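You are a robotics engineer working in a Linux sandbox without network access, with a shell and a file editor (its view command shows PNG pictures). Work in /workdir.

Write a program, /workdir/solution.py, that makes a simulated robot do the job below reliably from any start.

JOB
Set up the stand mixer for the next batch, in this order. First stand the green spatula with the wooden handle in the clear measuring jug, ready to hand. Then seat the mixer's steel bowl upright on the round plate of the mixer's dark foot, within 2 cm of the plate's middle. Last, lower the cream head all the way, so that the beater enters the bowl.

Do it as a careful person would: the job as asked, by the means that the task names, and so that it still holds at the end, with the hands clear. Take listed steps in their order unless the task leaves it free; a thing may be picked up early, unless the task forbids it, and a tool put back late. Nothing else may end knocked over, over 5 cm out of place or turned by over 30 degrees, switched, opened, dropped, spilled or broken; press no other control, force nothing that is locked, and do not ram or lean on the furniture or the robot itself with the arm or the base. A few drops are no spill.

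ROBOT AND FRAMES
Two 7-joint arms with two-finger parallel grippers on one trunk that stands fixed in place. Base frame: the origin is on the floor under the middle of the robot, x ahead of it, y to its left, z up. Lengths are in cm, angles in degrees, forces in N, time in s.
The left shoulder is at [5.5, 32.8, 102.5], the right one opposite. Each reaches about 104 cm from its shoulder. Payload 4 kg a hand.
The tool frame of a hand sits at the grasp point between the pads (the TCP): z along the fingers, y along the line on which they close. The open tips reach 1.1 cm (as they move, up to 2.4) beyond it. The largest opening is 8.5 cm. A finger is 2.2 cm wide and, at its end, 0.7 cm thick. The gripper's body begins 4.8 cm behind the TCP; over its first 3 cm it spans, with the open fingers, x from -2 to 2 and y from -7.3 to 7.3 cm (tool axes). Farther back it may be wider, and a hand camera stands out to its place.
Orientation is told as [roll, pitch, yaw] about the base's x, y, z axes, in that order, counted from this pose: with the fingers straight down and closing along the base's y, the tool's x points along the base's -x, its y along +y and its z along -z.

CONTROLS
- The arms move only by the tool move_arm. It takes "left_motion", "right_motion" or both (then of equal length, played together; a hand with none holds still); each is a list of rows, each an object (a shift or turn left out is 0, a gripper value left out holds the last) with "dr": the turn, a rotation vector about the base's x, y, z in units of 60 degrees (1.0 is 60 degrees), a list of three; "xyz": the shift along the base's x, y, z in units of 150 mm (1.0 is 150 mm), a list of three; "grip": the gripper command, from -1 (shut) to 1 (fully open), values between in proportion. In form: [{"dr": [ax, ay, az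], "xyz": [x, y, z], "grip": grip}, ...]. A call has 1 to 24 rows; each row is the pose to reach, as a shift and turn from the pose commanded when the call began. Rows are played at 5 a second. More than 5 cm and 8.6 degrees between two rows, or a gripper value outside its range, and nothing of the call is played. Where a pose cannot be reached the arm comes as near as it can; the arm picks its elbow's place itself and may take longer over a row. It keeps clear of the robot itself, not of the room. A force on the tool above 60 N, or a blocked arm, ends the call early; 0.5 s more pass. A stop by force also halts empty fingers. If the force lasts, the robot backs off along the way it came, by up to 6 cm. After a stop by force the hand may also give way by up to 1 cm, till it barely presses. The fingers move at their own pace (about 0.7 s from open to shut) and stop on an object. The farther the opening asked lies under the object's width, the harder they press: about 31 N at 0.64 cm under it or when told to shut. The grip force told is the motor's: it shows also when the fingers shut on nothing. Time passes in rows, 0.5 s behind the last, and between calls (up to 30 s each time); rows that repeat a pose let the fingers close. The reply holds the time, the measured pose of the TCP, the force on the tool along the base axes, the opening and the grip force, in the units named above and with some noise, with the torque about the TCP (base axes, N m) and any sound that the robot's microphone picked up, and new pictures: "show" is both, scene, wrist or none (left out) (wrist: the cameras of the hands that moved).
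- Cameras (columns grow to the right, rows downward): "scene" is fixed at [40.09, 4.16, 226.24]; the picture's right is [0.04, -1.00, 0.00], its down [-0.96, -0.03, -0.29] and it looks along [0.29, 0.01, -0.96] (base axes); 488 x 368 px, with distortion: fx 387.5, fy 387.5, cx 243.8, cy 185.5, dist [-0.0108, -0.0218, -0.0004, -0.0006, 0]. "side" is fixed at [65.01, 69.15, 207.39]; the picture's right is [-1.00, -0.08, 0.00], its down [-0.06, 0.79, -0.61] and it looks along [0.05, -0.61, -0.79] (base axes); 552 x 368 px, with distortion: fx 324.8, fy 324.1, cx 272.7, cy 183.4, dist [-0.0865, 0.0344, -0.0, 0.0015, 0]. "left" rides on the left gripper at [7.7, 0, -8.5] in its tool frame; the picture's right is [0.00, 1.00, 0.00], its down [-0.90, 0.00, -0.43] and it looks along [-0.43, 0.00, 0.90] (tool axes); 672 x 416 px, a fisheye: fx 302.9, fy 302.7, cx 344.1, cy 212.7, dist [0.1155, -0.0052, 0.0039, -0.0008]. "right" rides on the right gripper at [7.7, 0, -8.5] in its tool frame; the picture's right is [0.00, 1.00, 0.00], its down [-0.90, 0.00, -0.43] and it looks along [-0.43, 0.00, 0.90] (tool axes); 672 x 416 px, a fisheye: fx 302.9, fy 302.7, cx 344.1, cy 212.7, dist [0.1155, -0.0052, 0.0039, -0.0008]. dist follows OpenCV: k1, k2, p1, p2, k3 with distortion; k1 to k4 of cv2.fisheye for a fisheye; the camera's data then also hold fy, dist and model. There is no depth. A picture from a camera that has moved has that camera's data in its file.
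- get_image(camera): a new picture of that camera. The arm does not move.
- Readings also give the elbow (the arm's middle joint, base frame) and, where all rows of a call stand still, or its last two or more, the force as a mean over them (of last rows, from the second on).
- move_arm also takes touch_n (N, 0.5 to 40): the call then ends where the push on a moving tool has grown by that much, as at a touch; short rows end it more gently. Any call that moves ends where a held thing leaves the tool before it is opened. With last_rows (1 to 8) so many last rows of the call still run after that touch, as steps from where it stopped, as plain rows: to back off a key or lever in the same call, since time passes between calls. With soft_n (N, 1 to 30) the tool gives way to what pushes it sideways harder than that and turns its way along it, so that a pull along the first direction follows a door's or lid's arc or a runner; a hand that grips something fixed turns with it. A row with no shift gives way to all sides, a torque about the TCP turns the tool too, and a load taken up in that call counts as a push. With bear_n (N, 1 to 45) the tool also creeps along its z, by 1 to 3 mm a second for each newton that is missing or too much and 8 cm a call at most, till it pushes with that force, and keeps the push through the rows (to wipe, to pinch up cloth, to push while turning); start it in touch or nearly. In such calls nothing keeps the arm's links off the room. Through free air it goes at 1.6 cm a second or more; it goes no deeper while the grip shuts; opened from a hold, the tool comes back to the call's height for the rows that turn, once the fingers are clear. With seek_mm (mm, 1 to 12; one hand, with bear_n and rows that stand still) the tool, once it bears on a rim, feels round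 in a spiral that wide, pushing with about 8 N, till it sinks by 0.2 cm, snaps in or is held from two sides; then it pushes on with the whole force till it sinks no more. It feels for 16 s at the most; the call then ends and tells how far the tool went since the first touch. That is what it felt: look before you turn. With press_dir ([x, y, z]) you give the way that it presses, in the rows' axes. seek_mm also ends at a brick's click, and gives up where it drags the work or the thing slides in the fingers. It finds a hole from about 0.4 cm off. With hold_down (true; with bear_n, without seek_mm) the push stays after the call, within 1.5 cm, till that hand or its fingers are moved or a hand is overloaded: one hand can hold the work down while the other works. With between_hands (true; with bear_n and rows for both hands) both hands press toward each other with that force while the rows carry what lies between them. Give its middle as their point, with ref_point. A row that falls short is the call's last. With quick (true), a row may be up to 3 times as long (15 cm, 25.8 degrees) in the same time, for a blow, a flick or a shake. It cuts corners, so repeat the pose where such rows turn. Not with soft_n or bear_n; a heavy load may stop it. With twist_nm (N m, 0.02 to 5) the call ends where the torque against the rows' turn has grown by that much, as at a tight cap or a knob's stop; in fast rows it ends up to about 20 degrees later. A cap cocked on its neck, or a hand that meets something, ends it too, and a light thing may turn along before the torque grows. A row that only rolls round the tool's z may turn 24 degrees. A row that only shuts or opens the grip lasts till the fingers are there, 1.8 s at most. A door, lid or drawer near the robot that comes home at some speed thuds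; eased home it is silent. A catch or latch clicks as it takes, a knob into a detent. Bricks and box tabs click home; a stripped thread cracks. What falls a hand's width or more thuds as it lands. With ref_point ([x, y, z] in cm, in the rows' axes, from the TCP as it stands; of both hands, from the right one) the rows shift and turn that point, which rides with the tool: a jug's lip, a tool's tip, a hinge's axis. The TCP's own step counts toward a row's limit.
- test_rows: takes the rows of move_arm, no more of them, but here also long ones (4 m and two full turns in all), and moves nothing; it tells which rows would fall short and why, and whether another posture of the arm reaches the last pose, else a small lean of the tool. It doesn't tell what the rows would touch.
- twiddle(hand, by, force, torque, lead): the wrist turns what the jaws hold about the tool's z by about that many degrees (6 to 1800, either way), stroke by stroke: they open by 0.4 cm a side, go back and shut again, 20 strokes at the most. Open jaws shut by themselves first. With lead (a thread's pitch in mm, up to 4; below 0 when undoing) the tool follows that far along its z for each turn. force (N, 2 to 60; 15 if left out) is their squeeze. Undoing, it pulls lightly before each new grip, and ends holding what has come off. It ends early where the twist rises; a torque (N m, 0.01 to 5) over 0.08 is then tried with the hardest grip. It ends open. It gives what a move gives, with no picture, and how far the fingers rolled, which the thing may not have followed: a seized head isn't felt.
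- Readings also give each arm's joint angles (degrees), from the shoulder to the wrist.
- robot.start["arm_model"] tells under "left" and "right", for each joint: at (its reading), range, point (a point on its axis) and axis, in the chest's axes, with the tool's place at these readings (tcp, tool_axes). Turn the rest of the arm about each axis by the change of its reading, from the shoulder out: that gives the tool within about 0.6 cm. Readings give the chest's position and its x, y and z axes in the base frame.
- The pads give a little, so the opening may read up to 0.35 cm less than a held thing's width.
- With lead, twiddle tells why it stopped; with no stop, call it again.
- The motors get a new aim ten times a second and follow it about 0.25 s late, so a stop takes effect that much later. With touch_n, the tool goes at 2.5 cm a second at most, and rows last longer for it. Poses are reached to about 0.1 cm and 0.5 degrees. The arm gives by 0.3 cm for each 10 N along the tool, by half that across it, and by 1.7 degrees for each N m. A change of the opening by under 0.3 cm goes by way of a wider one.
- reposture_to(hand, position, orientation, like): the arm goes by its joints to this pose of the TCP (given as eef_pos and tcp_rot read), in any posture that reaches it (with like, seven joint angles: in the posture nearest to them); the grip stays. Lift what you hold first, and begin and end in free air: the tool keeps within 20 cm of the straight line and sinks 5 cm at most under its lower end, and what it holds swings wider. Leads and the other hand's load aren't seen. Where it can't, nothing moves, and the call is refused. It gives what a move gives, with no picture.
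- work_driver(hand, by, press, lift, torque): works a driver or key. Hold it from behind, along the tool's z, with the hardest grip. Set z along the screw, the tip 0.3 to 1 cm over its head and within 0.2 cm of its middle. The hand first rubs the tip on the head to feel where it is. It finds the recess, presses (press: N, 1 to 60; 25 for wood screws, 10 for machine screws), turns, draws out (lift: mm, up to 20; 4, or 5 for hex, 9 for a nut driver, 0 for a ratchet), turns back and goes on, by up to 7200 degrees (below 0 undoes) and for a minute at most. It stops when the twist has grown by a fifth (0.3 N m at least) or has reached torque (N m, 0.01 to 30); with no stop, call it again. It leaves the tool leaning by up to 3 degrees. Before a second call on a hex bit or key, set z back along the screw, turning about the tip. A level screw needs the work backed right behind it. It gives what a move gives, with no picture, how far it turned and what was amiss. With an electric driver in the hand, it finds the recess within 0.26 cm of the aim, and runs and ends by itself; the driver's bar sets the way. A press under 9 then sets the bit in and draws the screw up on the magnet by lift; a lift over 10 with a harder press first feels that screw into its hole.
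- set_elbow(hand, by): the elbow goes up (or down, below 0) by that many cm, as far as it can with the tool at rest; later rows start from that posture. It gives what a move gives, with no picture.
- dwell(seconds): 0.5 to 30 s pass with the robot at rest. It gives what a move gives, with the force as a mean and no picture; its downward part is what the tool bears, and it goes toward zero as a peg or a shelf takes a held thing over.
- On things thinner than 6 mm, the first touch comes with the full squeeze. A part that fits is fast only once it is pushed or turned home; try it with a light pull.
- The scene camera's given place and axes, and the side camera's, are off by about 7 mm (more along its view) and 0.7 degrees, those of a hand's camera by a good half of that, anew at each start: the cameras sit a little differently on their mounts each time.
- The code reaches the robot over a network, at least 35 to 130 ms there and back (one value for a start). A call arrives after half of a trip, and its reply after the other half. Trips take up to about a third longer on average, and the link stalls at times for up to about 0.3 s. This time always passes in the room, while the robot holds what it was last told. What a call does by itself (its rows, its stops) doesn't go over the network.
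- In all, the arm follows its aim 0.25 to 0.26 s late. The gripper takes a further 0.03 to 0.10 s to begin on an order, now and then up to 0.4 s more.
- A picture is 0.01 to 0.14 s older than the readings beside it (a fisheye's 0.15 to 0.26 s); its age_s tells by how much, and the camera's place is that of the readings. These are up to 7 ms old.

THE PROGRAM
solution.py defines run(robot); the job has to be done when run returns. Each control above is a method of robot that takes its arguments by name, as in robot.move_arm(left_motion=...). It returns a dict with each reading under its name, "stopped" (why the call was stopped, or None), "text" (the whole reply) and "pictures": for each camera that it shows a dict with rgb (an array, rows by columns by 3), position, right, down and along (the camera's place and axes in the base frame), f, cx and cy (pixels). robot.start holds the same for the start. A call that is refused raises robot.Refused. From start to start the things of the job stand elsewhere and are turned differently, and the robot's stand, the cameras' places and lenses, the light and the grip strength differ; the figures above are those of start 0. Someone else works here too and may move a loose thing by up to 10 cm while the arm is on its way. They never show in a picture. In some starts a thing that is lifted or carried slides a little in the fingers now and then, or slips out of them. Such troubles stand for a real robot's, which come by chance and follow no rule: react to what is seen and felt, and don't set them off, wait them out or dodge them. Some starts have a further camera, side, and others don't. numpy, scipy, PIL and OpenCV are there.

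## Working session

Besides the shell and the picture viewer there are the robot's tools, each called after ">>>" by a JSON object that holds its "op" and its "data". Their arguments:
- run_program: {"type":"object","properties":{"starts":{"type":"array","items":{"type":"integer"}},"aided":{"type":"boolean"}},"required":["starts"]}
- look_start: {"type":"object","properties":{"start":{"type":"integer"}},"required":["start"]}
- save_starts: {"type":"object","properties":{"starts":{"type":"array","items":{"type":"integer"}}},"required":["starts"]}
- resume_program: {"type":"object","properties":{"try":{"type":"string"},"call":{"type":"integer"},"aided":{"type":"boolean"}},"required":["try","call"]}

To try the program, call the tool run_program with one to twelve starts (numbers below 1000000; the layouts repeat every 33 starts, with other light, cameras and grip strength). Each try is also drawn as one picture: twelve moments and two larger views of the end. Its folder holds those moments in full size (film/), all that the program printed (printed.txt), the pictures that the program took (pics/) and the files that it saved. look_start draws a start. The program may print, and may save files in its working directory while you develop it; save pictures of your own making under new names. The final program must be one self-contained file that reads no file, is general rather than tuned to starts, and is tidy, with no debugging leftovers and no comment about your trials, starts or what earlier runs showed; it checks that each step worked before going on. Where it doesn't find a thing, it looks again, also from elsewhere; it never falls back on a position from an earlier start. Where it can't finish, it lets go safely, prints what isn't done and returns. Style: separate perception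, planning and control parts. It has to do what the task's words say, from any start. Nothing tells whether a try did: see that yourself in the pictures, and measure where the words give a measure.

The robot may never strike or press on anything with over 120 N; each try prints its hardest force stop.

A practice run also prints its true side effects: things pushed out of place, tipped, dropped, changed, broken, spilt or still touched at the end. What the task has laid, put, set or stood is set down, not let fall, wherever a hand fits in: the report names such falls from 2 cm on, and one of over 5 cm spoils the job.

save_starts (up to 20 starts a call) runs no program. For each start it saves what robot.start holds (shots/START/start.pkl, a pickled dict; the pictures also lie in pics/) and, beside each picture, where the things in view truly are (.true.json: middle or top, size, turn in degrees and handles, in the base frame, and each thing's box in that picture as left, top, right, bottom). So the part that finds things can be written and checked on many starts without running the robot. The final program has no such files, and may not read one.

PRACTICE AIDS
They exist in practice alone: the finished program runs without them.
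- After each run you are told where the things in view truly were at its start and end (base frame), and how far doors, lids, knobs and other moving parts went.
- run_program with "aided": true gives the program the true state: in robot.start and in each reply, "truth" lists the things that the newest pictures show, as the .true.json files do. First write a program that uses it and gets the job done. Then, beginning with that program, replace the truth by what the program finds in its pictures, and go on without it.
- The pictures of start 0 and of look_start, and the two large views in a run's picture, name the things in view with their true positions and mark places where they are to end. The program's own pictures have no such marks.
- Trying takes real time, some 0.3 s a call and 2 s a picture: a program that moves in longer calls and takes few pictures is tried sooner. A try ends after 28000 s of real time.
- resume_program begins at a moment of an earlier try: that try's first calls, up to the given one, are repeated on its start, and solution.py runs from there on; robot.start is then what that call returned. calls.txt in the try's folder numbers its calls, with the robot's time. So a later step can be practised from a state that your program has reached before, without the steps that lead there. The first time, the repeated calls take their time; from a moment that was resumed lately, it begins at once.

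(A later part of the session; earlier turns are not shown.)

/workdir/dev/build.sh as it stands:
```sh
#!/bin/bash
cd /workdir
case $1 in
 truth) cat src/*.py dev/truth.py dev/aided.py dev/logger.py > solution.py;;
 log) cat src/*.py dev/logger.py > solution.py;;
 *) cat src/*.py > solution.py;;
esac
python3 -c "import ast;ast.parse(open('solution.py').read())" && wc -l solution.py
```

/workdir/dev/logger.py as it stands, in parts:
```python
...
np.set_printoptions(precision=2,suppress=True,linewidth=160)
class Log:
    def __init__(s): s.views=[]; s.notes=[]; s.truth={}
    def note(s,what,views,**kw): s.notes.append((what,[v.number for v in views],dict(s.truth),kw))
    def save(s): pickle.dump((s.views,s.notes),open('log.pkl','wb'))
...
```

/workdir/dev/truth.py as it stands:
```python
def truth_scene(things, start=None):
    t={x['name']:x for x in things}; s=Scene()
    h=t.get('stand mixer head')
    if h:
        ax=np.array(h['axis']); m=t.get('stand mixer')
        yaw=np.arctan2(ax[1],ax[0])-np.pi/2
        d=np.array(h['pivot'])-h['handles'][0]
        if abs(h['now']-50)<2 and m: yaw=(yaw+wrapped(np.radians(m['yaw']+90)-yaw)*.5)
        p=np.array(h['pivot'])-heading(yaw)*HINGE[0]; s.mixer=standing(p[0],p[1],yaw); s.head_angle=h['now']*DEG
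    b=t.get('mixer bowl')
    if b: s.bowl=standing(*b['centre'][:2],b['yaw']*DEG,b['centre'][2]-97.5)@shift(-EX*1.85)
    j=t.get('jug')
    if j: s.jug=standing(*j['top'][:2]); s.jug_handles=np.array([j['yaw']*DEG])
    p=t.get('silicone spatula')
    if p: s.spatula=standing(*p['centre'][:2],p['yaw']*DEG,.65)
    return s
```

>>> {"op": "run_program", "data": {"starts": [1,2,3,4,5,6], "aided": true}}

```text
start 1: the program ran to its end; ended at 187 s after 123 calls; force stops 0; side effects: none; picture: runs/009_start1/film.png
truly, at the start (base frame, cm): silicone spatula middle [52.0, -15.5, 90.6], turned 92.0 degrees; jug top [80.7, -21.7, 90.4], turned 3.0 degrees; mixer bowl middle [66.5, 27.0, 97.5], turned 0.0 degrees; stand mixer middle [79.7, 0.0, 101.2], turned -90.0 degrees; stand mixer head middle [89.3, 0.0, 126.2], turned to 50.0 degrees (shut 0.0, open 50.0); dial middle [64.7, 61.0, 94.8], turned to 0.0 degrees (shut 0.0, open 355.0); kitchen timer middle [64.7, 61.0, 91.7], turned -90.0 degrees
truly, at the end (base frame, cm): silicone spatula middle [85.1, -21.9, 102.8], turned 177.0 degrees; jug top [80.6, -21.7, 90.4], turned 3.0 degrees; mixer bowl middle [74.3, -0.7, 101.6], turned -56.0 degrees; stand mixer middle [79.7, 0.0, 101.2], turned -90.0 degrees; stand mixer head middle [80.8, 0.0, 118.6], turned to -0.0 degrees (shut 0.0, open 50.0)
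truly, parts that move: stand mixer head turns from 0 (shut) to 50 (open) degrees: 50 at the start, -0 to 50 on the way, -0 at the end; dial turns from 0 (shut) to 355 (open) degrees: 0 at the start, 0 to 0 on the way, 0 at the end; stand mixer beater turns from 0 (shut) to 180 (open) degrees: 0 at the start, 0 to 0 on the way, 0 at the end; stand mixer speed dial turns from 0 (shut) to 120 (open) degrees: 0 at the start, 0 to 0 on the way, 0 at the end; right dry goods cupboard sliding door slides from 0 (shut) to 440 (open) mm: 0 at the start, 0 to 0 on the way, 0 at the end
== survey call 0 t=0 cpu=0
edge [48.58 -1.29 90.  ] -1.5241955678149783 bag (array([ 91.25, -58.75,  90.  ]), np.float32(0.73021865))
== stand_spatula call 22 t=37 cpu=3
  home (np.float64(0.13256681774369178), (array([0.03, 0.01, 0.01]), array([-0.,  0.,  0.])))
   in hand spatula [-0.01  0.02 -0.8 ] [-7.37 -0.23  0.35] tilt 6
   in hand spatula [ 0.37 -0.13 -0.02] [0. 0. 0.] tilt 91
  home (np.float64(5.446514305584658), (array([-0.68, -1.41, -0.01]), array([-0.  , -0.  ,  0.53])))
   in hand spatula [-0.03 -0.08  0.08] [0. 0. 0.] tilt 92
  home (np.float64(2.824323327585), (array([ 0.04,  0.1 , -0.09]), array([ 0.,  0., -0.])))
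   [51] move_arm stopped: stopped in row 7 (right hand): the force on the tool changed by as much as was asked; the commanded pose now lies on the row's line, as far along as the tool got
  tip True [ 0.11 -0.02  0.03]
   [53] move_arm stopped: stopped in row 2 (right hand): the force on the tool changed by as much as was asked; the commanded pose now lies on the row's line, as far along as the tool got
  lean True
    {'name': 'silicone spatula', 'centre': [85.1, -21.9, 102.8], 'size': [26.6, 5.4, 1.3], 'yaw': 177.0, 'tilt': 68, 'foot_top_z': [90.2, 115.4], 'handles': [[86.9, -22.0, 107.4]]} {'name': 'jug', 'top': [80.6, -21.7, 90.4], 'size': [7.2, 7.2], 'yaw': 3.0}
== seat_bowl call 62 t=91 cpu=5
  home (np.float64(3.652800600780024), (array([-0.03,  0.02,  0.04]), array([-0.,  0.,  0.])))
   in hand bowl [-0.73 -0.78 -1.4 ] [-5.51  3.45  0.  ] tilt 2
   in hand bowl [-0.73 -0.03 -0.5 ] [-0.52  2.95 -0.  ] tilt 3
   in hand bowl [-0.19 -0.02 -0.3 ] [-0.01  1.5   0.  ] tilt 5
   [89] move_arm stopped: stopped in row 2 (left hand): the force on the tool changed by as much as was asked; the commanded pose now lies on the row's line, as far along as the tool got
  seat True [-0.02  0.08 -0.13]
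   MOVED bowl [72.48  0.7  93.96] [73.27  0.83 94.1 ] 3.496549448823355
  bowl off 0.8936072913826737
== lower_head call 93 t=139 cpu=9
  home (np.float64(4.389245564020613), (array([-0.04, -0.01,  0.05]), array([-0., -0., -0.])))
   [110] move_arm stopped: stopped in row 11 (right hand): the force on the tool changed by as much as was asked; the commanded pose now lies on the row's line, as far along as the tool got
  head True [ 0.05 -0.06 -0.36] [ 0.7 -0.1  2.4]
  angle -0.0
Done.
== end call 123 t=186 cpu=11 pictures 53

start 2: the program ran to its end; ended at 246 s after 173 calls; force stops 0; side effects: none; picture: runs/009_start2/film.png
truly, at the start (base frame, cm): silicone spatula middle [54.9, -15.2, 90.6], turned 49.0 degrees; jug top [85.7, -24.2, 90.4], turned -20.0 degrees; mixer bowl middle [63.3, 27.9, 97.5], turned 0.0 degrees; stand mixer middle [84.7, 0.0, 101.2], turned -90.0 degrees; stand mixer head middle [94.3, 0.0, 126.2], turned to 50.0 degrees (shut 0.0, open 50.0)
truly, at the end (base frame, cm): silicone spatula middle [81.6, -25.4, 102.7], turned 14.0 degrees; mixer bowl middle [78.7, -1.2, 101.6], turned -78.0 degrees; stand mixer middle [84.7, 0.0, 101.2], turned -90.0 degrees; stand mixer head middle [85.8, 0.0, 118.6], turned to -0.0 degrees (shut 0.0, open 50.0)
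truly, parts that move: stand mixer head turns from 0 (shut) to 50 (open) degrees: 50 at the start, -0 to 50 on the way, -0 at the end; dial turns from 0 (shut) to 355 (open) degrees: 0 at the start, 0 to 0 on the way, 0 at the end; stand mixer beater turns from 0 (shut) to 180 (open) degrees: 0 at the start, 0 to 0 on the way, 0 at the end; stand mixer speed dial turns from 0 (shut) to 120 (open) degrees: 0 at the start, 0 to 0 on the way, 0 at the end; right dry goods cupboard sliding door slides from 0 (shut) to 440 (open) mm: 0 at the start, 0 to 0 on the way, 0 at the end
40747197074), (array([-0.  ,  0.17,  0.  ]), array([-0.,  0., -0.])))
   [67] move_arm stopped: stopped in row 7 (right hand): the force on the tool changed by as much as was asked; the commanded pose now lies on the row's line, as far along as the tool got
  tip True [ 0.08  0.01 -0.02]
   [69] move_arm stopped: stopped in row 2 (right hand): the force on the tool changed by as much as was asked; the commanded pose now lies on the row's line, as far along as the tool got
  lean True
    {'name': 'silicone spatula', 'centre': [81.6, -25.4, 102.7], 'size': [26.6, 5.4, 1.3], 'yaw': 14.0, 'tilt': 113, 'foot_top_z': [90.1, 115.2], 'handles': [[79.7, -25.9, 107.2]]} {'name': 'jug', 'top': [85.8, -24.2, 90.4], 'size': [7.2, 7.2], 'yaw': -20.0}
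== seat_bowl call 79 t=112 cpu=6
  home (np.float64(3.3993883984272437), (array([0.01, 0.08, 0.01]), array([-0.,  0., -0.])))
   in hand bowl [-1.4  -0.27 -0.7 ] [ 1.15  4.87 -0.  ] tilt 6
   in hand bowl [-0.51  1.04 -0.97] [ 5.07  2.14 -0.  ] tilt 7
   in hand bowl [ 0.1   0.19 -0.07] [0.5  0.02 0.  ] tilt 5
   [108] move_arm stopped: stopped in row 2 (left hand): the force on the tool changed by as much as was asked; the commanded pose now lies on the row's line, as far along as the tool got
  seat True [-0.09  0.1   0.14]
   MOVED bowl [77.44  0.69 94.24] [78.63  0.56 94.1 ] -1.2353994693817558
  bowl off 1.0500234726605127
seat_bowl: the bowl isn't in the plate's middle
== seat_bowl call 112 t=164 cpu=10
  home (np.float64(3.2676901947294685), (array([ 0.  , -0.03,  0.07]), array([-0.,  0., -0.])))
   in hand bowl [-1.24  1.47 -0.86] [5.96 0.69 0.  ] tilt 6
   in hand bowl [-0.1   0.44 -0.33] [ 2.   -0.04  0.  ] tilt 3
   in hand bowl [-0.06  0.29 -0.1 ] [ 1.   -0.02  0.  ] tilt 3
   [140] move_arm stopped: stopped in row 2 (left hand): the force on the tool changed by as much as was asked; the commanded pose now lies on the row's line, as far along as the tool got
  seat True [-0.11  0.    0.28]
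   MOVED bowl [77.41  0.62 94.37] [78.32  0.61 94.1 ] -5.454918315769449
  bowl off 0.6651581932006212
== lower_head call 144 t=202 cpu=14
  home (np.float64(5.60957864333772), (array([ 0.02, -0.01, -0.02]), array([ 0.,  0., -0.])))
   [160] move_arm stopped: stopped in row 11 (left hand): the force on the tool changed by as much as was asked; the commanded pose now lies on the row's line, as far along as the tool got
  head True [-0.15  0.02 -0.53] [-0.9  0.2  0. ]
  angle -0.0
Done.
== end call 173 t=246 cpu=15 pictures 77

start 3: the program ran to its end; ended at 206 s after 127 calls; force stops 0; side effects: none; picture: runs/009_start3/film.png
truly, at the start (base frame, cm): silicone spatula middle [48.7, -13.8, 90.6], turned -65.0 degrees; jug top [76.8, -30.8, 90.4], turned 149.0 degrees; mixer bowl middle [81.3, 30.7, 97.5], turned 0.0 degrees; stand mixer middle [82.2, 2.9, 101.2], turned -85.0 degrees; stand mixer head middle [91.8, 3.8, 126.2], turned to 49.9 degrees (shut 0.0, open 50.0); measuring jug middle [75.6, -30.0, 97.2], turned 149.0 degrees; dial middle [64.7, 61.0, 94.8], turned to 0.0 degrees (shut 0.0, open 355.0); kitchen timer middle [64.7, 61.0, 91.7], turned -90.0 degrees
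truly, at the end (base frame, cm): silicone spatula middle [79.2, -27.2, 102.7], turned -125.0 degrees; jug top [76.8, -30.8, 90.4], turned 149.0 degrees; mixer bowl middle [75.5, 1.1, 101.6], turned -86.0 degrees; stand mixer middle [82.2, 2.9, 101.2], turned -85.0 degrees; stand mixer head middle [83.3, 3.0, 118.6], turned to -0.0 degrees (shut 0.0, open 50.0)
truly, parts that move: stand mixer head turns from 0 (shut) to 50 (open) degrees: 49.9 at the start, -0 to 49.9 on the way, -0 at the end; dial turns from 0 (shut) to 355 (open) degrees: 0 at the start, 0 to 0 on the way, 0 at the end; stand mixer beater turns from 0 (shut) to 180 (open) degrees: 0 at the start, 0 to 0 on the way, 0 at the end; right dry goods cupboard sliding door slides from 0 (shut) to 440 (open) mm: 0 at the start, 0 to 0 on the way, 0 at the end; stand mixer speed dial turns from 0 (shut) to 120 (open) degrees: 0 at the start, 0 to 0 on the way, 0 at the end
== survey call 0 t=0 cpu=0
edge [49.19 -1.07 90.  ] -1.2504895456215461 bag (array([ 87.5 , -56.25,  90.  ]), np.float32(0.6998574))
== stand_spatula call 22 t=38 cpu=3
  home (np.float64(0.13228984271607697), (array([ 0.01, -0.03,  0.01]), array([-0., -0., -0.])))
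   in hand spatula [-0.11 -0.   -0.01] [0. 0. 0.] tilt 1
   in hand spatula [ 0.01  0.01 -0.02] [0. 0. 0.] tilt 90
  home (np.float64(0.2609809459936718), (array([-0.03,  0.02,  0.  ]), array([-0., -0., -0.])))
   [49] move_arm stopped: stopped in row 7 (right hand): the force on the tool changed by as much as was asked; the commanded pose now lies on the row's line, as far along as the tool got
  tip True [-0.08 -0.09  0.04]
   [51] move_arm stopped: stopped in row 2 (right hand): the force on the tool changed by as much as was asked; the commanded pose now lies on the row's line, as far along as the tool got
  lean True
    {'name': 'silicone spatula', 'centre': [79.2, -27.2, 102.7], 'size': [26.6, 5.4, 1.3], 'yaw': -125.0, 'tilt': 67, 'foot_top_z': [90.2, 115.2], 'handles': [[80.3, -25.6, 107.2]]} {'name': 'jug', 'top': [76.8, -30.8, 90.4], 'size': [7.2, 7.2], 'yaw': 149.0}
== seat_bowl call 60 t=96 cpu=5
  home (np.float64(4.60737233478582), (array([ 0.06,  0.05, -0.08]), array([0., 0., 0.])))
   in hand bowl [-0.56 -0.49 -0.25] [-1.47 -0.32  0.  ] tilt 3
   in hand bowl [-0.18 -0.09 -0.07] [-0.06  0.5   0.  ] tilt 2
   in hand bowl [0.01 0.03 0.03] [0. 0. 0.] tilt 2
   [91] move_arm stopped: stopped in row 2 (left hand): the force on the tool changed by as much as was asked; the commanded pose now lies on the row's line, as far along as the tool got
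  seat True [0.14 0.11 0.03]
  bowl off 0.14842108603678358
== lower_head call 95 t=154 cpu=9
  home (np.float64(5.461135284516244), (array([-0.04, -0.02,  0.06]), array([ 0.  , -0.01,  0.  ])))
   [114] move_arm stopped: stopped in row 11 (left hand): the force on the tool changed by as much as was asked; the commanded pose now lies on the row's line, as far along as the tool got
  head True [ 0.12 -0.2  -0.36] [ 0.7 -1.   2.4]
  angle -0.0
Done.
== end call 127 t=206 cpu=11 pictures 49

start 4: the program ran to its end; ended at 189 s after 120 calls; force stops 0; side effects: none; picture: runs/009_start4/film.png
truly, at the start (base frame, cm): silicone spatula middle [51.0, -35.6, 90.6], turned -55.0 degrees; jug top [72.3, -32.4, 90.4], turned -94.0 degrees; mixer bowl middle [72.9, 24.7, 97.5], turned 0.0 degrees; stand mixer middle [79.3, -1.2, 101.2], turned -90.0 degrees; stand mixer head middle [88.9, -1.1, 126.2], turned to 49.9 degrees (shut 0.0, open 50.0); measuring jug middle [72.2, -33.9, 97.2], turned -94.0 degrees; dial middle [59.7, 61.0, 94.8], turned to 0.0 degrees (shut 0.0, open 355.0); kitchen timer middle [59.7, 61.0, 91.7], turned -90.0 degrees
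truly, at the end (base frame, cm): silicone spatula middle [75.8, -29.6, 102.7], turned -142.0 degrees; jug top [72.3, -32.4, 90.4], turned -94.0 degrees; mixer bowl middle [73.0, -2.4, 101.6], turned -55.0 degrees; stand mixer middle [79.3, -1.2, 101.2], turned -90.0 degrees; stand mixer head middle [80.4, -1.2, 118.6], turned to -0.0 degrees (shut 0.0, open 50.0)
truly, parts that move: stand mixer head turns from 0 (shut) to 50 (open) degrees: 49.9 at the start, -0 to 49.9 on the way, -0 at the end; dial turns from 0 (shut) to 355 (open) degrees: 0 at the start, 0 to 0 on the way, 0 at the end; stand mixer beater turns from 0 (shut) to 180 (open) degrees: 0 at the start, 0 to 0 on the way, 0 at the end; stand mixer speed dial turns from 0 (shut) to 120 (open) degrees: 0 at the start, 0 to 0 on the way, 0 at the end; right dry goods cupboard sliding door slides from 0 (shut) to 440 (open) mm: 0 at the start, 0 to 0 on the way, 0 at the end
== survey call 0 t=0 cpu=0
edge [43.8 -0.6 90. ] -0.7836552381954971 bag (array([ 85.  , -58.75,  90.  ]), np.float32(0.69999355))
== stand_spatula call 22 t=36 cpu=3
  home (np.float64(0.15414740324216072), (array([-0.03,  0.02, -0.  ]), array([ 0.,  0., -0.])))
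   in hand spatula [ 0.06 -0.01 -0.02] [0. 0. 0.] tilt 0
   in hand spatula [ 0.03 -0.01 -0.01] [0. 0. 0.] tilt 90
  home (np.float64(0.32775618415382257), (array([-0.01,  0.11, -0.  ]), array([-0., -0.,  0.])))
   [48] move_arm stopped: stopped in row 7 (right hand): the force on the tool changed by as much as was asked; the commanded pose now lies on the row's line, as far along as the tool got
  tip True [-0.05 -0.09 -0.06]
   [50] move_arm stopped: stopped in row 2 (right hand): the force on the tool changed by as much as was asked; the commanded pose now lies on the row's line, as far along as the tool got
  lean True
    {'name': 'silicone spatula', 'centre': [75.8, -29.6, 102.7], 'size': [26.6, 5.4, 1.3], 'yaw': -142.0, 'tilt': 67, 'foot_top_z': [90.1, 115.4], 'handles': [[77.3, -28.5, 107.3]]} {'name': 'jug', 'top': [72.3, -32.4, 90.4], 'size': [7.2, 7.2], 'yaw': -94.0}
== seat_bowl call 59 t=96 cpu=5
  home (np.float64(3.4802802024012354), (array([-0.03,  0.03,  0.07]), array([0., 0., 0.])))
   in hand bowl [-1.2  -0.29 -0.4 ] [-2.55  1.58 -0.  ] tilt 3
   in hand bowl [ 0.04  0.06 -0.03] [0. 0. 0.] tilt 2
   in hand bowl [-0.03 -0.08  0.02] [0. 0. 0.] tilt 2
   [86] move_arm stopped: stopped in row 2 (left hand): the force on the tool changed by as much as was asked; the commanded pose now lies on the row's line, as far along as the tool got
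  seat True [0.05 0.03 0.2 ]
  bowl off 0.26288666494460433
== lower_head call 90 t=140 cpu=9
  home (np.float64(4.149725461348998), (array([ 0.04, -0.1 ,  0.07]), array([ 0., -0.,  0.])))
   [107] move_arm stopped: stopped in row 11 (right hand): the force on the tool changed by as much as was asked; the commanded pose now lies on the row's line, as far along as the tool got
  head True [-0.11  0.09 -0.35] [ 0.6 -0.2  1.8]
  angle -0.0
Done.
== end call 120 t=188 cpu=11 pictures 49

start 5: the program ran to its end; ended at 190 s after 122 calls; force stops 0; side effects: none; picture: runs/009_start5/film.png
truly, at the start (base frame, cm): silicone spatula middle [57.5, -16.7, 90.6], turned 89.0 degrees; jug top [99.4, -26.4, 90.4], turned -140.0 degrees; mixer bowl middle [78.9, 26.9, 97.5], turned 0.0 degrees; stand mixer middle [84.7, 0.0, 101.2], turned -90.0 degrees; stand mixer head middle [94.3, 0.0, 126.2], turned to 50.0 degrees (shut 0.0, open 50.0)
truly, at the end (base frame, cm): silicone spatula middle [95.1, -26.6, 102.7], turned 3.0 degrees; jug top [99.4, -26.4, 90.4], turned -140.0 degrees; mixer bowl middle [78.4, -1.2, 101.6], turned -55.0 degrees; stand mixer middle [84.7, 0.0, 101.2], turned -90.0 degrees; stand mixer head middle [85.8, 0.0, 118.6], turned to -0.0 degrees (shut 0.0, open 50.0)
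truly, parts that move: stand mixer head turns from 0 (shut) to 50 (open) degrees: 50 at the start, -0 to 50 on the way, -0 at the end; dial turns from 0 (shut) to 355 (open) degrees: 0 at the start, 0 to 0 on the way, 0 at the end; stand mixer beater turns from 0 (shut) to 180 (open) degrees: 0 at the start, 0 to 0 on the way, 0 at the end; stand mixer speed dial turns from 0 (shut) to 120 (open) degrees: 0 at the start, 0 to 0 on the way, 0 at the end; right dry goods cupboard sliding door slides from 0 (shut) to 440 (open) mm: 0 at the start, 0 to 0 on the way, 0 at the end
== survey call 0 t=0 cpu=0
edge [53.98 -1.4  90.  ] -1.487996595832008 bag (array([ 92.5 , -56.25,  90.  ]), np.float32(0.77021885))
== stand_spatula call 21 t=34 cpu=3
  home (np.float64(0.12702281239711488), (array([-0.02, -0.01,  0.02]), array([-0.,  0., -0.])))
   in hand spatula [-0.04 -0.03 -0.04] [0. 0. 0.] tilt 0
   in hand spatula [-0.02  0.03 -0.08] [0. 0. 0.] tilt 90
  home (np.float64(3.5020404775451324), (array([0.03, 0.  , 0.11]), array([ 0.,  0., -0.])))
   [48] move_arm stopped: stopped in row 7 (right hand): the force on the tool changed by as much as was asked; the commanded pose now lies on the row's line, as far along as the tool got
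  tip True [ 0.1  -0.   -0.03]
   [50] move_arm stopped: stopped in row 1 (right hand): the force on the tool changed by as much as was asked; the commanded pose now lies on the row's line, as far along as the tool got
  lean True
    {'name': 'silicone spatula', 'centre': [95.1, -26.6, 102.7], 'size': [26.6, 5.4, 1.3], 'yaw': 3.0, 'tilt': 112, 'foot_top_z': [90.2, 115.3], 'handles': [[93.2, -26.7, 107.2]]} {'name': 'jug', 'top': [99.4, -26.4, 90.4], 'size': [7.2, 7.2], 'yaw': -140.0}
== seat_bowl call 60 t=97 cpu=5
  home (np.float64(3.5541321778438992), (array([-0.02,  0.03,  0.03]), array([ 0.01, -0.  , -0.  ])))
   in hand bowl [-1.15 -0.29 -0.51] [-2.96  1.87 -0.  ] tilt 4
   in hand bowl [-0.25  0.09 -0.13] [-0.04  1.    0.  ] tilt 2
   in hand bowl [ 0.04 -0.05  0.03] [0. 0. 0.] tilt 2
   [87] move_arm stopped: stopped in row 2 (left hand): the force on the tool changed by as much as was asked; the commanded pose now lies on the row's line, as far along as the tool got
  seat True [-0.02  0.05  0.08]
  bowl off 0.2647732531770137
== lower_head call 91 t=141 cpu=8
  home (np.float64(5.614641609089659), (array([0.  , 0.01, 0.04]), array([-0.  ,  0.01,  0.  ])))
   [108] move_arm stopped: stopped in row 11 (right hand): the force on the tool changed by as much as was asked; the commanded pose now lies on the row's line, as far along as the tool got
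  head True [-0.1   0.09 -0.34] [ 0.4 -0.7  2.1]
  angle -0.0
Done.
== end call 122 t=190 cpu=9 pictures 49

start 6: the program ran to its end; ended at 212 s after 133 calls; force stops 0; side effects: none; picture: runs/009_start6/film.png
truly, at the start (base frame, cm): silicone spatula middle [63.2, -26.3, 90.6], turned -178.0 degrees; jug top [99.5, -27.3, 90.4], turned 150.0 degrees; mixer bowl middle [76.2, 24.8, 97.5], turned 0.0 degrees; stand mixer middle [84.7, 0.0, 101.2], turned -90.0 degrees; stand mixer head middle [94.3, 0.0, 126.2], turned to 50.0 degrees (shut 0.0, open 50.0)
truly, at the end (base frame, cm): silicone spatula middle [103.8, -27.2, 102.8], turned 179.0 degrees; jug top [99.2, -27.3, 90.4], turned 150.0 degrees; mixer bowl middle [78.6, -1.5, 101.6], turned -56.0 degrees; stand mixer middle [84.7, 0.0, 101.2], turned -90.0 degrees; stand mixer head middle [85.8, 0.0, 118.6], turned to -0.0 degrees (shut 0.0, open 50.0)
truly, parts that move: stand mixer head turns from 0 (shut) to 50 (open) degrees: 50 at the start, -0 to 50 on the way, -0 at the end; dial turns from 0 (shut) to 355 (open) degrees: 0 at the start, 0 to 0 on the way, 0 at the end; stand mixer beater turns from 0 (shut) to 180 (open) degrees: 0 at the start, 0 to 0 on the way, 0 at the end; stand mixer speed dial turns from 0 (shut) to 120 (open) degrees: 0 at the start, 0 to 0 on the way, 0 at the end; right dry goods cupboard sliding door slides from 0 (shut) to 440 (open) mm: 0 at the start, 0 to 0 on the way, 0 at the end
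== survey call 0 t=0 cpu=0
edge [54.    0.28 90.  ] 0.3016532151595325 bag (array([ 95., -55.,  90.]), np.float32(0.74971))
== stand_spatula call 21 t=36 cpu=3
  home (np.float64(0.7864107491110527), (array([-0.03,  0.01,  0.  ]), array([ 0.,  0., -0.])))
   in hand spatula [ 0.01  0.04 -0.04] [0. 0. 0.] tilt 1
   in hand spatula [-0.05  0.06 -0.03] [0. 0. 0.] tilt 90
  home (np.float64(5.407428642765155), (array([ 0.02, -0.41,  0.11]), array([-0.  ,  0.  ,  0.17])))
   in hand spatula [-0.01 -0.15  0.02] [0. 0. 0.] tilt 90
  home (np.float64(4.572957387844865), (array([0.  , 0.11, 0.  ]), array([-0.,  0., -0.])))
   [56] move_arm stopped: stopped in row 7 (right hand): the force on the tool changed by as much as was asked; the commanded pose now lies on the row's line, as far along as the tool got
  tip True [ 0.01 -0.01  0.01]
  lean False
    {'name': 'silicone spatula', 'centre': [103.8, -27.2, 102.8], 'size': [26.6, 5.4, 1.3], 'yaw': 179.0, 'tilt': 67, 'foot_top_z': [90.2, 115.3], 'handles': [[105.6, -27.2, 107.3]]} {'name': 'jug', 'top': [99.2, -27.3, 90.4], 'size': [7.2, 7.2], 'yaw': 150.0}
== seat_bowl call 67 t=109 cpu=5
   MOVED bowl [74.35 24.8  90.  ] [72.15 30.57 90.  ] 1.0
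  home (np.float64(3.572622744636294), (array([-2.11,  5.59,  0.01]), array([ 0.  , -0.  ,  0.02])))
   MOVED bowl [72.15 30.57 90.  ] [70.85 33.87 90.  ] 0.0
  home (np.float64(3.430660926697047), (array([-1.29,  3.33, -0.04]), array([ 0.,  0., -0.])))
  home (np.float64(3.440362434941964), (array([-0.01,  0.01,  0.05]), array([ 0.,  0., -0.])))
   in hand bowl [-0.79 -0.04 -0.15] [-1.28  0.78  0.  ] tilt 3
   in hand bowl [-0.39  0.02 -0.19] [-0.34  1.46 -0.  ] tilt 2
   in hand bowl [ 0.03 -0.01 -0.01] [0. 0. 0.] tilt 3
   [98] move_arm stopped: stopped in row 2 (left hand): the force on the tool changed by as much as was asked; the commanded pose now lies on the row's line, as far along as the tool got
  seat True [-0.07 -0.01  0.12]
  bowl off 0.5686874645171335
== lower_head call 102 t=162 cpu=9
  home (np.float64(5.608675050137578), (array([-0.04,  0.  , -0.05]), array([0., 0., 0.])))
   [119] move_arm stopped: stopped in row 11 (right hand): the force on the tool changed by as much as was asked; the commanded pose now lies on the row's line, as far along as the tool got
  head True [-0.11  0.03 -0.37] [0.7 0.5 2.3]
  angle -0.0
Done.
== end call 133 t=211 cpu=11 pictures 55
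```

```bash
cd /workdir
python3 - <<'EOF'
p='dev/logger.py'; s=open(p).read()
s=s.replace('''class Log:''','''import builtins
_detail=open('detail.txt','w')
def print(*a,**k):
    builtins.print(*a,**k,file=_detail,flush=True)
    t=' '.join(map(str,a))
    if not t.startswith((' ','==','edge')) or 'MOVED' in t or 'SOUND' in t or ('stopped' in t and 'as was asked' not in t) or t.startswith('== end'): builtins.print(t[:220])
class Log:''')
open(p,'w').write(s)
EOF
dev/build.sh truth
```

```text
1796 solution.py
```

>>> {"op": "run_program", "data": {"starts": [7,8,9,10,11,12,13,14], "aided": true}}

```text
start 7: the program ran to its end; ended at 218 s after 141 calls; force stops 0; side effects: none; picture: runs/010_start7/film.png
truly, at the start (base frame, cm): silicone spatula middle [49.3, -3.7, 90.6], turned 77.0 degrees; jug top [57.5, -27.7, 90.4], turned -166.0 degrees; mixer bowl middle [74.4, 34.0, 97.5], turned 0.0 degrees; stand mixer middle [74.2, 1.3, 101.2], turned 1.0 degrees; stand mixer head middle [73.9, 10.9, 126.2], turned to 49.9 degrees (shut 0.0, open 50.0); measuring jug middle [56.1, -28.0, 97.2], turned -166.0 degrees
truly, at the end (base frame, cm): silicone spatula middle [61.7, -29.5, 102.7], turned 155.0 degrees; jug top [57.6, -27.7, 90.4], turned -166.0 degrees; mixer bowl middle [75.6, -6.6, 101.6], turned -18.0 degrees; stand mixer middle [74.2, 1.3, 101.2], turned 1.0 degrees; stand mixer head middle [74.1, 2.4, 118.6], turned to -0.0 degrees (shut 0.0, open 50.0); measuring jug middle [56.2, -28.1, 97.2], turned -166.0 degrees
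truly, parts that move: stand mixer head turns from 0 (shut) to 50 (open) degrees: 49.9 at the start, -0 to 49.9 on the way, -0 at the end; dial turns from 0 (shut) to 355 (open) degrees: 0 at the start, 0 to 0 on the way, 0 at the end; stand mixer speed dial turns from 0 (shut) to 120 (open) degrees: 0 at the start, 0 to 0 on the way, 0 at the end; stand mixer beater turns from 0 (shut) to 180 (open) degrees: 0 at the start, 0 to 0 on the way, 0 at the end; right dry goods cupboard sliding door slides from 0 (shut) to 440 (open) mm: 0 at the start, 0 to 0 on the way, 0 at the end
Done.
== end call 141 t=218 cpu=9 pictures 61

start 8: the program ran to its end; ended at 72 s after 45 calls; force stops 0; side effects: none; picture: runs/010_start8/film.png
truly, at the start (base frame, cm): silicone spatula middle [54.0, -30.7, 90.6], turned -84.0 degrees; jug top [94.5, -28.2, 90.4], turned -36.0 degrees; mixer bowl middle [61.8, 37.0, 97.5], turned 0.0 degrees; stand mixer middle [79.7, 5.0, 101.2], turned -90.0 degrees; stand mixer head middle [89.3, 5.0, 126.2], turned to 50.0 degrees (shut 0.0, open 50.0)
truly, at the end (base frame, cm): silicone spatula middle [70.5, -19.8, 90.7], turned -150.0 degrees; jug top [94.5, -28.2, 90.4], turned -36.0 degrees; mixer bowl middle [61.8, 37.0, 97.5], turned 0.0 degrees; stand mixer middle [79.7, 5.0, 101.2], turned -90.0 degrees; stand mixer head middle [89.3, 5.0, 126.2], turned to 50.0 degrees (shut 0.0, open 50.0); stand mixer beater middle [72.3, 5.0, 122.4], turned to 0.0 degrees (shut 0.0, open 180.0)
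truly, parts that move: stand mixer head turns from 0 (shut) to 50 (open) degrees: 50 at the start, 50 to 50 on the way, 50 at the end; dial turns from 0 (shut) to 355 (open) degrees: 0 at the start, 0 to 0 on the way, 0 at the end; stand mixer beater turns from 0 (shut) to 180 (open) degrees: 0 at the start, 0 to 0 on the way, 0 at the end; stand mixer speed dial turns from 0 (shut) to 120 (open) degrees: 0 at the start, 0 to 0 on the way, 0 at the end; right dry goods cupboard sliding door slides from 0 (shut) to 440 (open) mm: 0 at the start, 0 to 0 on the way, 0 at the end
   [36] reposture_to stopped: stopped (right hand): the held thing left the tool; the commanded pose is now the measured one
stand_spatula: the right arm stopped: stopped (right hand): the held thing left the tool; the commanded pose is now the measured one
stand_spatula: neither hand can reach
stand_spatula: neither hand can reach
stand_spatula: neither hand can reach
stand_spatula: neither hand can reach
stand_spatula: neither hand can reach
Not done: stand_spatula
== end call 45 t=72 cpu=4 pictures 15

start 9: the program ran to its end; ended at 127 s after 99 calls; force stops 0; side effects: none; picture: runs/010_start9/film.png
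truly, at the start (base frame, cm): silicone spatula middle [62.8, -23.5, 90.6], turned -91.0 degrees; jug top [92.4, -36.0, 90.4], turned -3.0 degrees; mixer bowl middle [63.0, 30.7, 97.5], turned 0.0 degrees; stand mixer middle [84.7, 0.0, 101.2], turned -90.0 degrees; stand mixer head middle [94.3, 0.0, 126.2], turned to 50.0 degrees (shut 0.0, open 50.0)
truly, at the end (base frame, cm): silicone spatula middle [96.5, -34.3, 102.8], turned -161.0 degrees; jug top [92.4, -36.0, 90.4], turned -3.0 degrees; mixer bowl middle [63.0, 30.7, 97.5], turned 0.0 degrees; stand mixer middle [84.7, 0.0, 101.2], turned -90.0 degrees; stand mixer head middle [94.3, 0.0, 126.2], turned to 50.0 degrees (shut 0.0, open 50.0); stand mixer beater middle [77.3, 0.0, 122.4], turned to 0.0 degrees (shut 0.0, open 180.0)
truly, parts that move: stand mixer head turns from 0 (shut) to 50 (open) degrees: 50 at the start, 50 to 50 on the way, 50 at the end; dial turns from 0 (shut) to 355 (open) degrees: 0 at the start, 0 to 0 on the way, 0 at the end; stand mixer beater turns from 0 (shut) to 180 (open) degrees: 0 at the start, 0 to 0 on the way, 0 at the end; stand mixer speed dial turns from 0 (shut) to 120 (open) degrees: 0 at the start, 0 to 0 on the way, 0 at the end; right dry goods cupboard sliding door slides from 0 (shut) to 440 (open) mm: 0 at the start, 0 to 0 on the way, 0 at the end
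seat_bowl: there is no free way for the left arm
seat_bowl: there is no free way for the left arm
seat_bowl: there is no free way for the left arm
seat_bowl: there is no free way for the left arm
seat_bowl: there is no free way for the left arm
seat_bowl: there is no free way for the left arm
Not done: seat_bowl
== end call 99 t=127 cpu=27 pictures 48

start 10: the program ran to its end; ended at 204 s after 132 calls; force stops 0; side effects: mixer bowl is still touched; picture: runs/010_start10/film.png
truly, at the start (base frame, cm): silicone spatula middle [15.2, -59.3, 90.6], turned -130.0 degrees; jug top [41.2, -88.2, 90.4], turned 36.0 degrees; mixer bowl middle [62.5, -22.9, 97.5], turned -45.0 degrees; stand mixer middle [66.4, -64.3, 101.2], turned -53.0 degrees; stand mixer head middle [74.0, -58.4, 126.2], turned to 49.9 degrees (shut 0.0, open 50.0); measuring jug middle [42.4, -87.3, 97.2], turned 36.0 degrees; paper bread bag middle [23.1, -103.7, 104.5]; stand mixer beater middle [60.5, -68.8, 122.4], turned to 0.0 degrees (shut 0.0, open 180.0)
truly, at the end (base frame, cm): silicone spatula middle [44.5, -91.0, 102.7], turned 143.0 degrees; jug top [41.2, -88.1, 90.4], turned 36.0 degrees; mixer bowl middle [61.3, -68.0, 101.8], turned -94.0 degrees; stand mixer middle [66.4, -64.3, 101.2], turned -53.0 degrees; stand mixer head middle [74.0, -58.4, 126.2], turned to 49.9 degrees (shut 0.0, open 50.0); stand mixer beater middle [60.5, -68.8, 122.4], turned to 0.0 degrees (shut 0.0, open 180.0); stand mixer speed dial middle [82.4, -61.2, 120.6], turned to 0.0 degrees (shut 0.0, open 120.0); stand mixer cord middle [90.8, -45.8, 93.9]; measuring jug middle [42.3, -87.3, 97.2], turned 36.0 degrees; stand mixer plug middle [100.3, -53.6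, 112.0], turned -135.0 degrees
truly, parts that move: stand mixer head turns from 0 (shut) to 50 (open) degrees: 49.9 at the start, 49.9 to 49.9 on the way, 49.9 at the end; stand mixer beater turns from 0 (shut) to 180 (open) degrees: 0 at the start, 0 to 0 on the way, 0 at the end; stand mixer speed dial turns from 0 (shut) to 120 (open) degrees: 0 at the start, 0 to 0 on the way, 0 at the end; right dry goods cupboard sliding door slides from 0 (shut) to 440 (open) mm: 0 at the start, 0 to 0 on the way, 0 at the end; dial turns from 0 (shut) to 355 (open) degrees: 0 at the start, 0 to 0 on the way, 0 at the end
seat_bowl: the bowl isn't in the fingers
seat_bowl: the bowl can't be brought to the plate with this grip
seat_bowl: the bowl can't be brought to the plate with this grip
seat_bowl: the bowl can't be brought to the plate with this grip
seat_bowl: the bowl can't be brought to the plate with this grip
seat_bowl: the bowl can't be brought to the plate with this grip
Not done: seat_bowl
== end call 132 t=204 cpu=13 pictures 56

start 11: the program ran to its end; ended at 207 s after 144 calls; force stops 0; side effects: none; picture: runs/010_start11/film.png
truly, at the start (base frame, cm): silicone spatula middle [58.5, -17.0, 90.6], turned 101.0 degrees; jug top [88.1, -32.2, 90.4], turned -108.0 degrees; mixer bowl middle [70.1, 29.1, 97.5], turned 0.0 degrees; stand mixer middle [84.7, 0.0, 101.2], turned -90.0 degrees; stand mixer head middle [94.3, 0.0, 126.2], turned to 50.0 degrees (shut 0.0, open 50.0)
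truly, at the end (base frame, cm): silicone spatula middle [91.6, -29.6, 102.7], turned -145.0 degrees; jug top [88.0, -32.2, 90.4], turned -108.0 degrees; mixer bowl middle [78.6, -1.2, 101.6], turned -47.0 degrees; stand mixer middle [84.7, 0.0, 101.2], turned -90.0 degrees; stand mixer head middle [85.8, 0.0, 118.6], turned to -0.0 degrees (shut 0.0, open 50.0)
truly, parts that move: stand mixer head turns from 0 (shut) to 50 (open) degrees: 50 at the start, -0 to 50 on the way, -0 at the end; dial turns from 0 (shut) to 355 (open) degrees: 0 at the start, 0 to 0 on the way, 0 at the end; stand mixer beater turns from 0 (shut) to 180 (open) degrees: 0 at the start, 0 to 0 on the way, 0 at the end; stand mixer speed dial turns from 0 (shut) to 120 (open) degrees: 0 at the start, 0 to 0 on the way, 0 at the end; right dry goods cupboard sliding door slides from 0 (shut) to 440 (open) mm: 0 at the start, 0 to 0 on the way, 0 at the end
Done.
== end call 144 t=207 cpu=9 pictures 61

start 12: the program ran to its end; ended at 220 s after 127 calls; force stops 0; side effects: none; picture: runs/010_start12/film.png
truly, at the start (base frame, cm): silicone spatula middle [58.6, -8.1, 90.6], turned -75.0 degrees; jug top [71.6, -34.3, 90.4], turned -143.0 degrees; mixer bowl middle [65.6, 30.1, 97.5], turned 0.0 degrees; stand mixer middle [83.0, -1.6, 101.2], turned -5.0 degrees; stand mixer head middle [83.8, 8.0, 126.2], turned to 49.9 degrees (shut 0.0, open 50.0); measuring jug middle [70.4, -35.2, 97.2], turned -143.0 degrees
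truly, at the end (base frame, cm): silicone spatula middle [73.5, -30.3, 102.7], turned -117.0 degrees; jug top [71.6, -34.4, 90.4], turned -143.0 degrees; mixer bowl middle [83.8, -8.7, 101.6], turned -4.0 degrees; stand mixer middle [83.0, -1.6, 101.2], turned -5.0 degrees; stand mixer head middle [83.1, -0.5, 118.6], turned to -0.0 degrees (shut 0.0, open 50.0)
truly, parts that move: stand mixer head turns from 0 (shut) to 50 (open) degrees: 49.9 at the start, -0 to 49.9 on the way, -0 at the end; dial turns from 0 (shut) to 355 (open) degrees: 0 at the start, 0 to 0 on the way, 0 at the end; stand mixer beater turns from 0 (shut) to 180 (open) degrees: 0 at the start, 0 to 0 on the way, 0 at the end; right dry goods cupboard sliding door slides from 0 (shut) to 440 (open) mm: 0 at the start, 0 to 0 on the way, 0 at the end
Done.
== end call 127 t=220 cpu=9 pictures 53

start 13: the program ran to its end; ended at 209 s after 131 calls; force stops 0; side effects: none; picture: runs/010_start13/film.png
truly, at the start (base frame, cm): silicone spatula middle [57.1, 2.7, 90.6], turned -96.0 degrees; jug top [78.6, -24.4, 90.4], turned 160.0 degrees; mixer bowl middle [71.5, 32.8, 97.5], turned 0.0 degrees; stand mixer middle [84.7, 5.0, 101.2], turned -90.0 degrees; stand mixer head middle [94.3, 5.0, 126.2], turned to 50.0 degrees (shut 0.0, open 50.0); measuring jug middle [77.2, -23.9, 97.2], turned 160.0 degrees
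truly, at the end (base frame, cm): silicone spatula middle [76.6, -20.7, 102.7], turned -58.0 degrees; jug top [78.7, -24.5, 90.4], turned 160.0 degrees; mixer bowl middle [78.7, 4.0, 101.6], turned -45.0 degrees; stand mixer middle [84.7, 5.0, 101.2], turned -90.0 degrees; stand mixer head middle [85.8, 5.0, 118.6], turned to -0.0 degrees (shut 0.0, open 50.0)
truly, parts that move: stand mixer head turns from 0 (shut) to 50 (open) degrees: 50 at the start, -0 to 50 on the way, -0 at the end; dial turns from 0 (shut) to 355 (open) degrees: 0 at the start, 0 to 0 on the way, 0 at the end; stand mixer beater turns from 0 (shut) to 180 (open) degrees: 0 at the start, 0 to 0 on the way, 0 at the end; stand mixer speed dial turns from 0 (shut) to 120 (open) degrees: 0 at the start, 0 to 0 on the way, 0 at the end; right dry goods cupboard sliding door slides from 0 (shut) to 440 (open) mm: 0 at the start, 0 to 0 on the way, 0 at the end
Done.
== end call 131 t=208 cpu=9 pictures 49

start 14: the program ran to its end; ended at 77 s after 46 calls; force stops 0; side effects: none; picture: runs/010_start14/film.png
truly, at the start (base frame, cm): silicone spatula middle [57.8, -1.0, 90.6], turned 95.0 degrees; jug top [61.4, -29.1, 90.4], turned -97.0 degrees; mixer bowl middle [88.3, 33.7, 97.5], turned 0.0 degrees; stand mixer middle [84.7, 5.0, 101.2], turned -90.0 degrees; stand mixer head middle [94.3, 5.0, 126.2], turned to 50.0 degrees (shut 0.0, open 50.0); measuring jug middle [61.2, -30.6, 97.2], turned -97.0 degrees
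truly, at the end (base frame, cm): silicone spatula middle [61.2, -10.5, 90.6], turned 98.0 degrees; jug top [61.4, -29.1, 90.4], turned -97.0 degrees; mixer bowl middle [88.3, 33.7, 97.5], turned 0.0 degrees; stand mixer middle [84.7, 5.0, 101.2], turned -90.0 degrees; stand mixer head middle [94.3, 5.0, 126.2], turned to 50.0 degrees (shut 0.0, open 50.0); measuring jug middle [61.2, -30.6, 97.2], turned -97.0 degrees; stand mixer beater middle [77.3, 5.0, 122.4], turned to 0.0 degrees (shut 0.0, open 180.0)
truly, parts that move: stand mixer head turns from 0 (shut) to 50 (open) degrees: 50 at the start, 50 to 50 on the way, 50 at the end; dial turns from 0 (shut) to 355 (open) degrees: 0 at the start, 0 to 0 on the way, 0 at the end; stand mixer beater turns from 0 (shut) to 180 (open) degrees: 0 at the start, 0 to 0 on the way, 0 at the end; stand mixer speed dial turns from 0 (shut) to 120 (open) degrees: 0 at the start, 0 to 0 on the way, 0 at the end; right dry goods cupboard sliding door slides from 0 (shut) to 440 (open) mm: 0 at the start, 0 to 0 on the way, 0 at the end
   [36] reposture_to stopped: stopped (right hand): the held thing left the tool; the commanded pose is now the measured one
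stand_spatula: the right arm stopped: stopped (right hand): the held thing left the tool; the commanded pose is now the measured one
stand_spatula: neither hand can reach
stand_spatula: neither hand can reach
stand_spatula: neither hand can reach
stand_spatula: neither hand can reach
stand_spatula: neither hand can reach
Not done: stand_spatula
== end call 46 t=77 cpu=4 pictures 15
```

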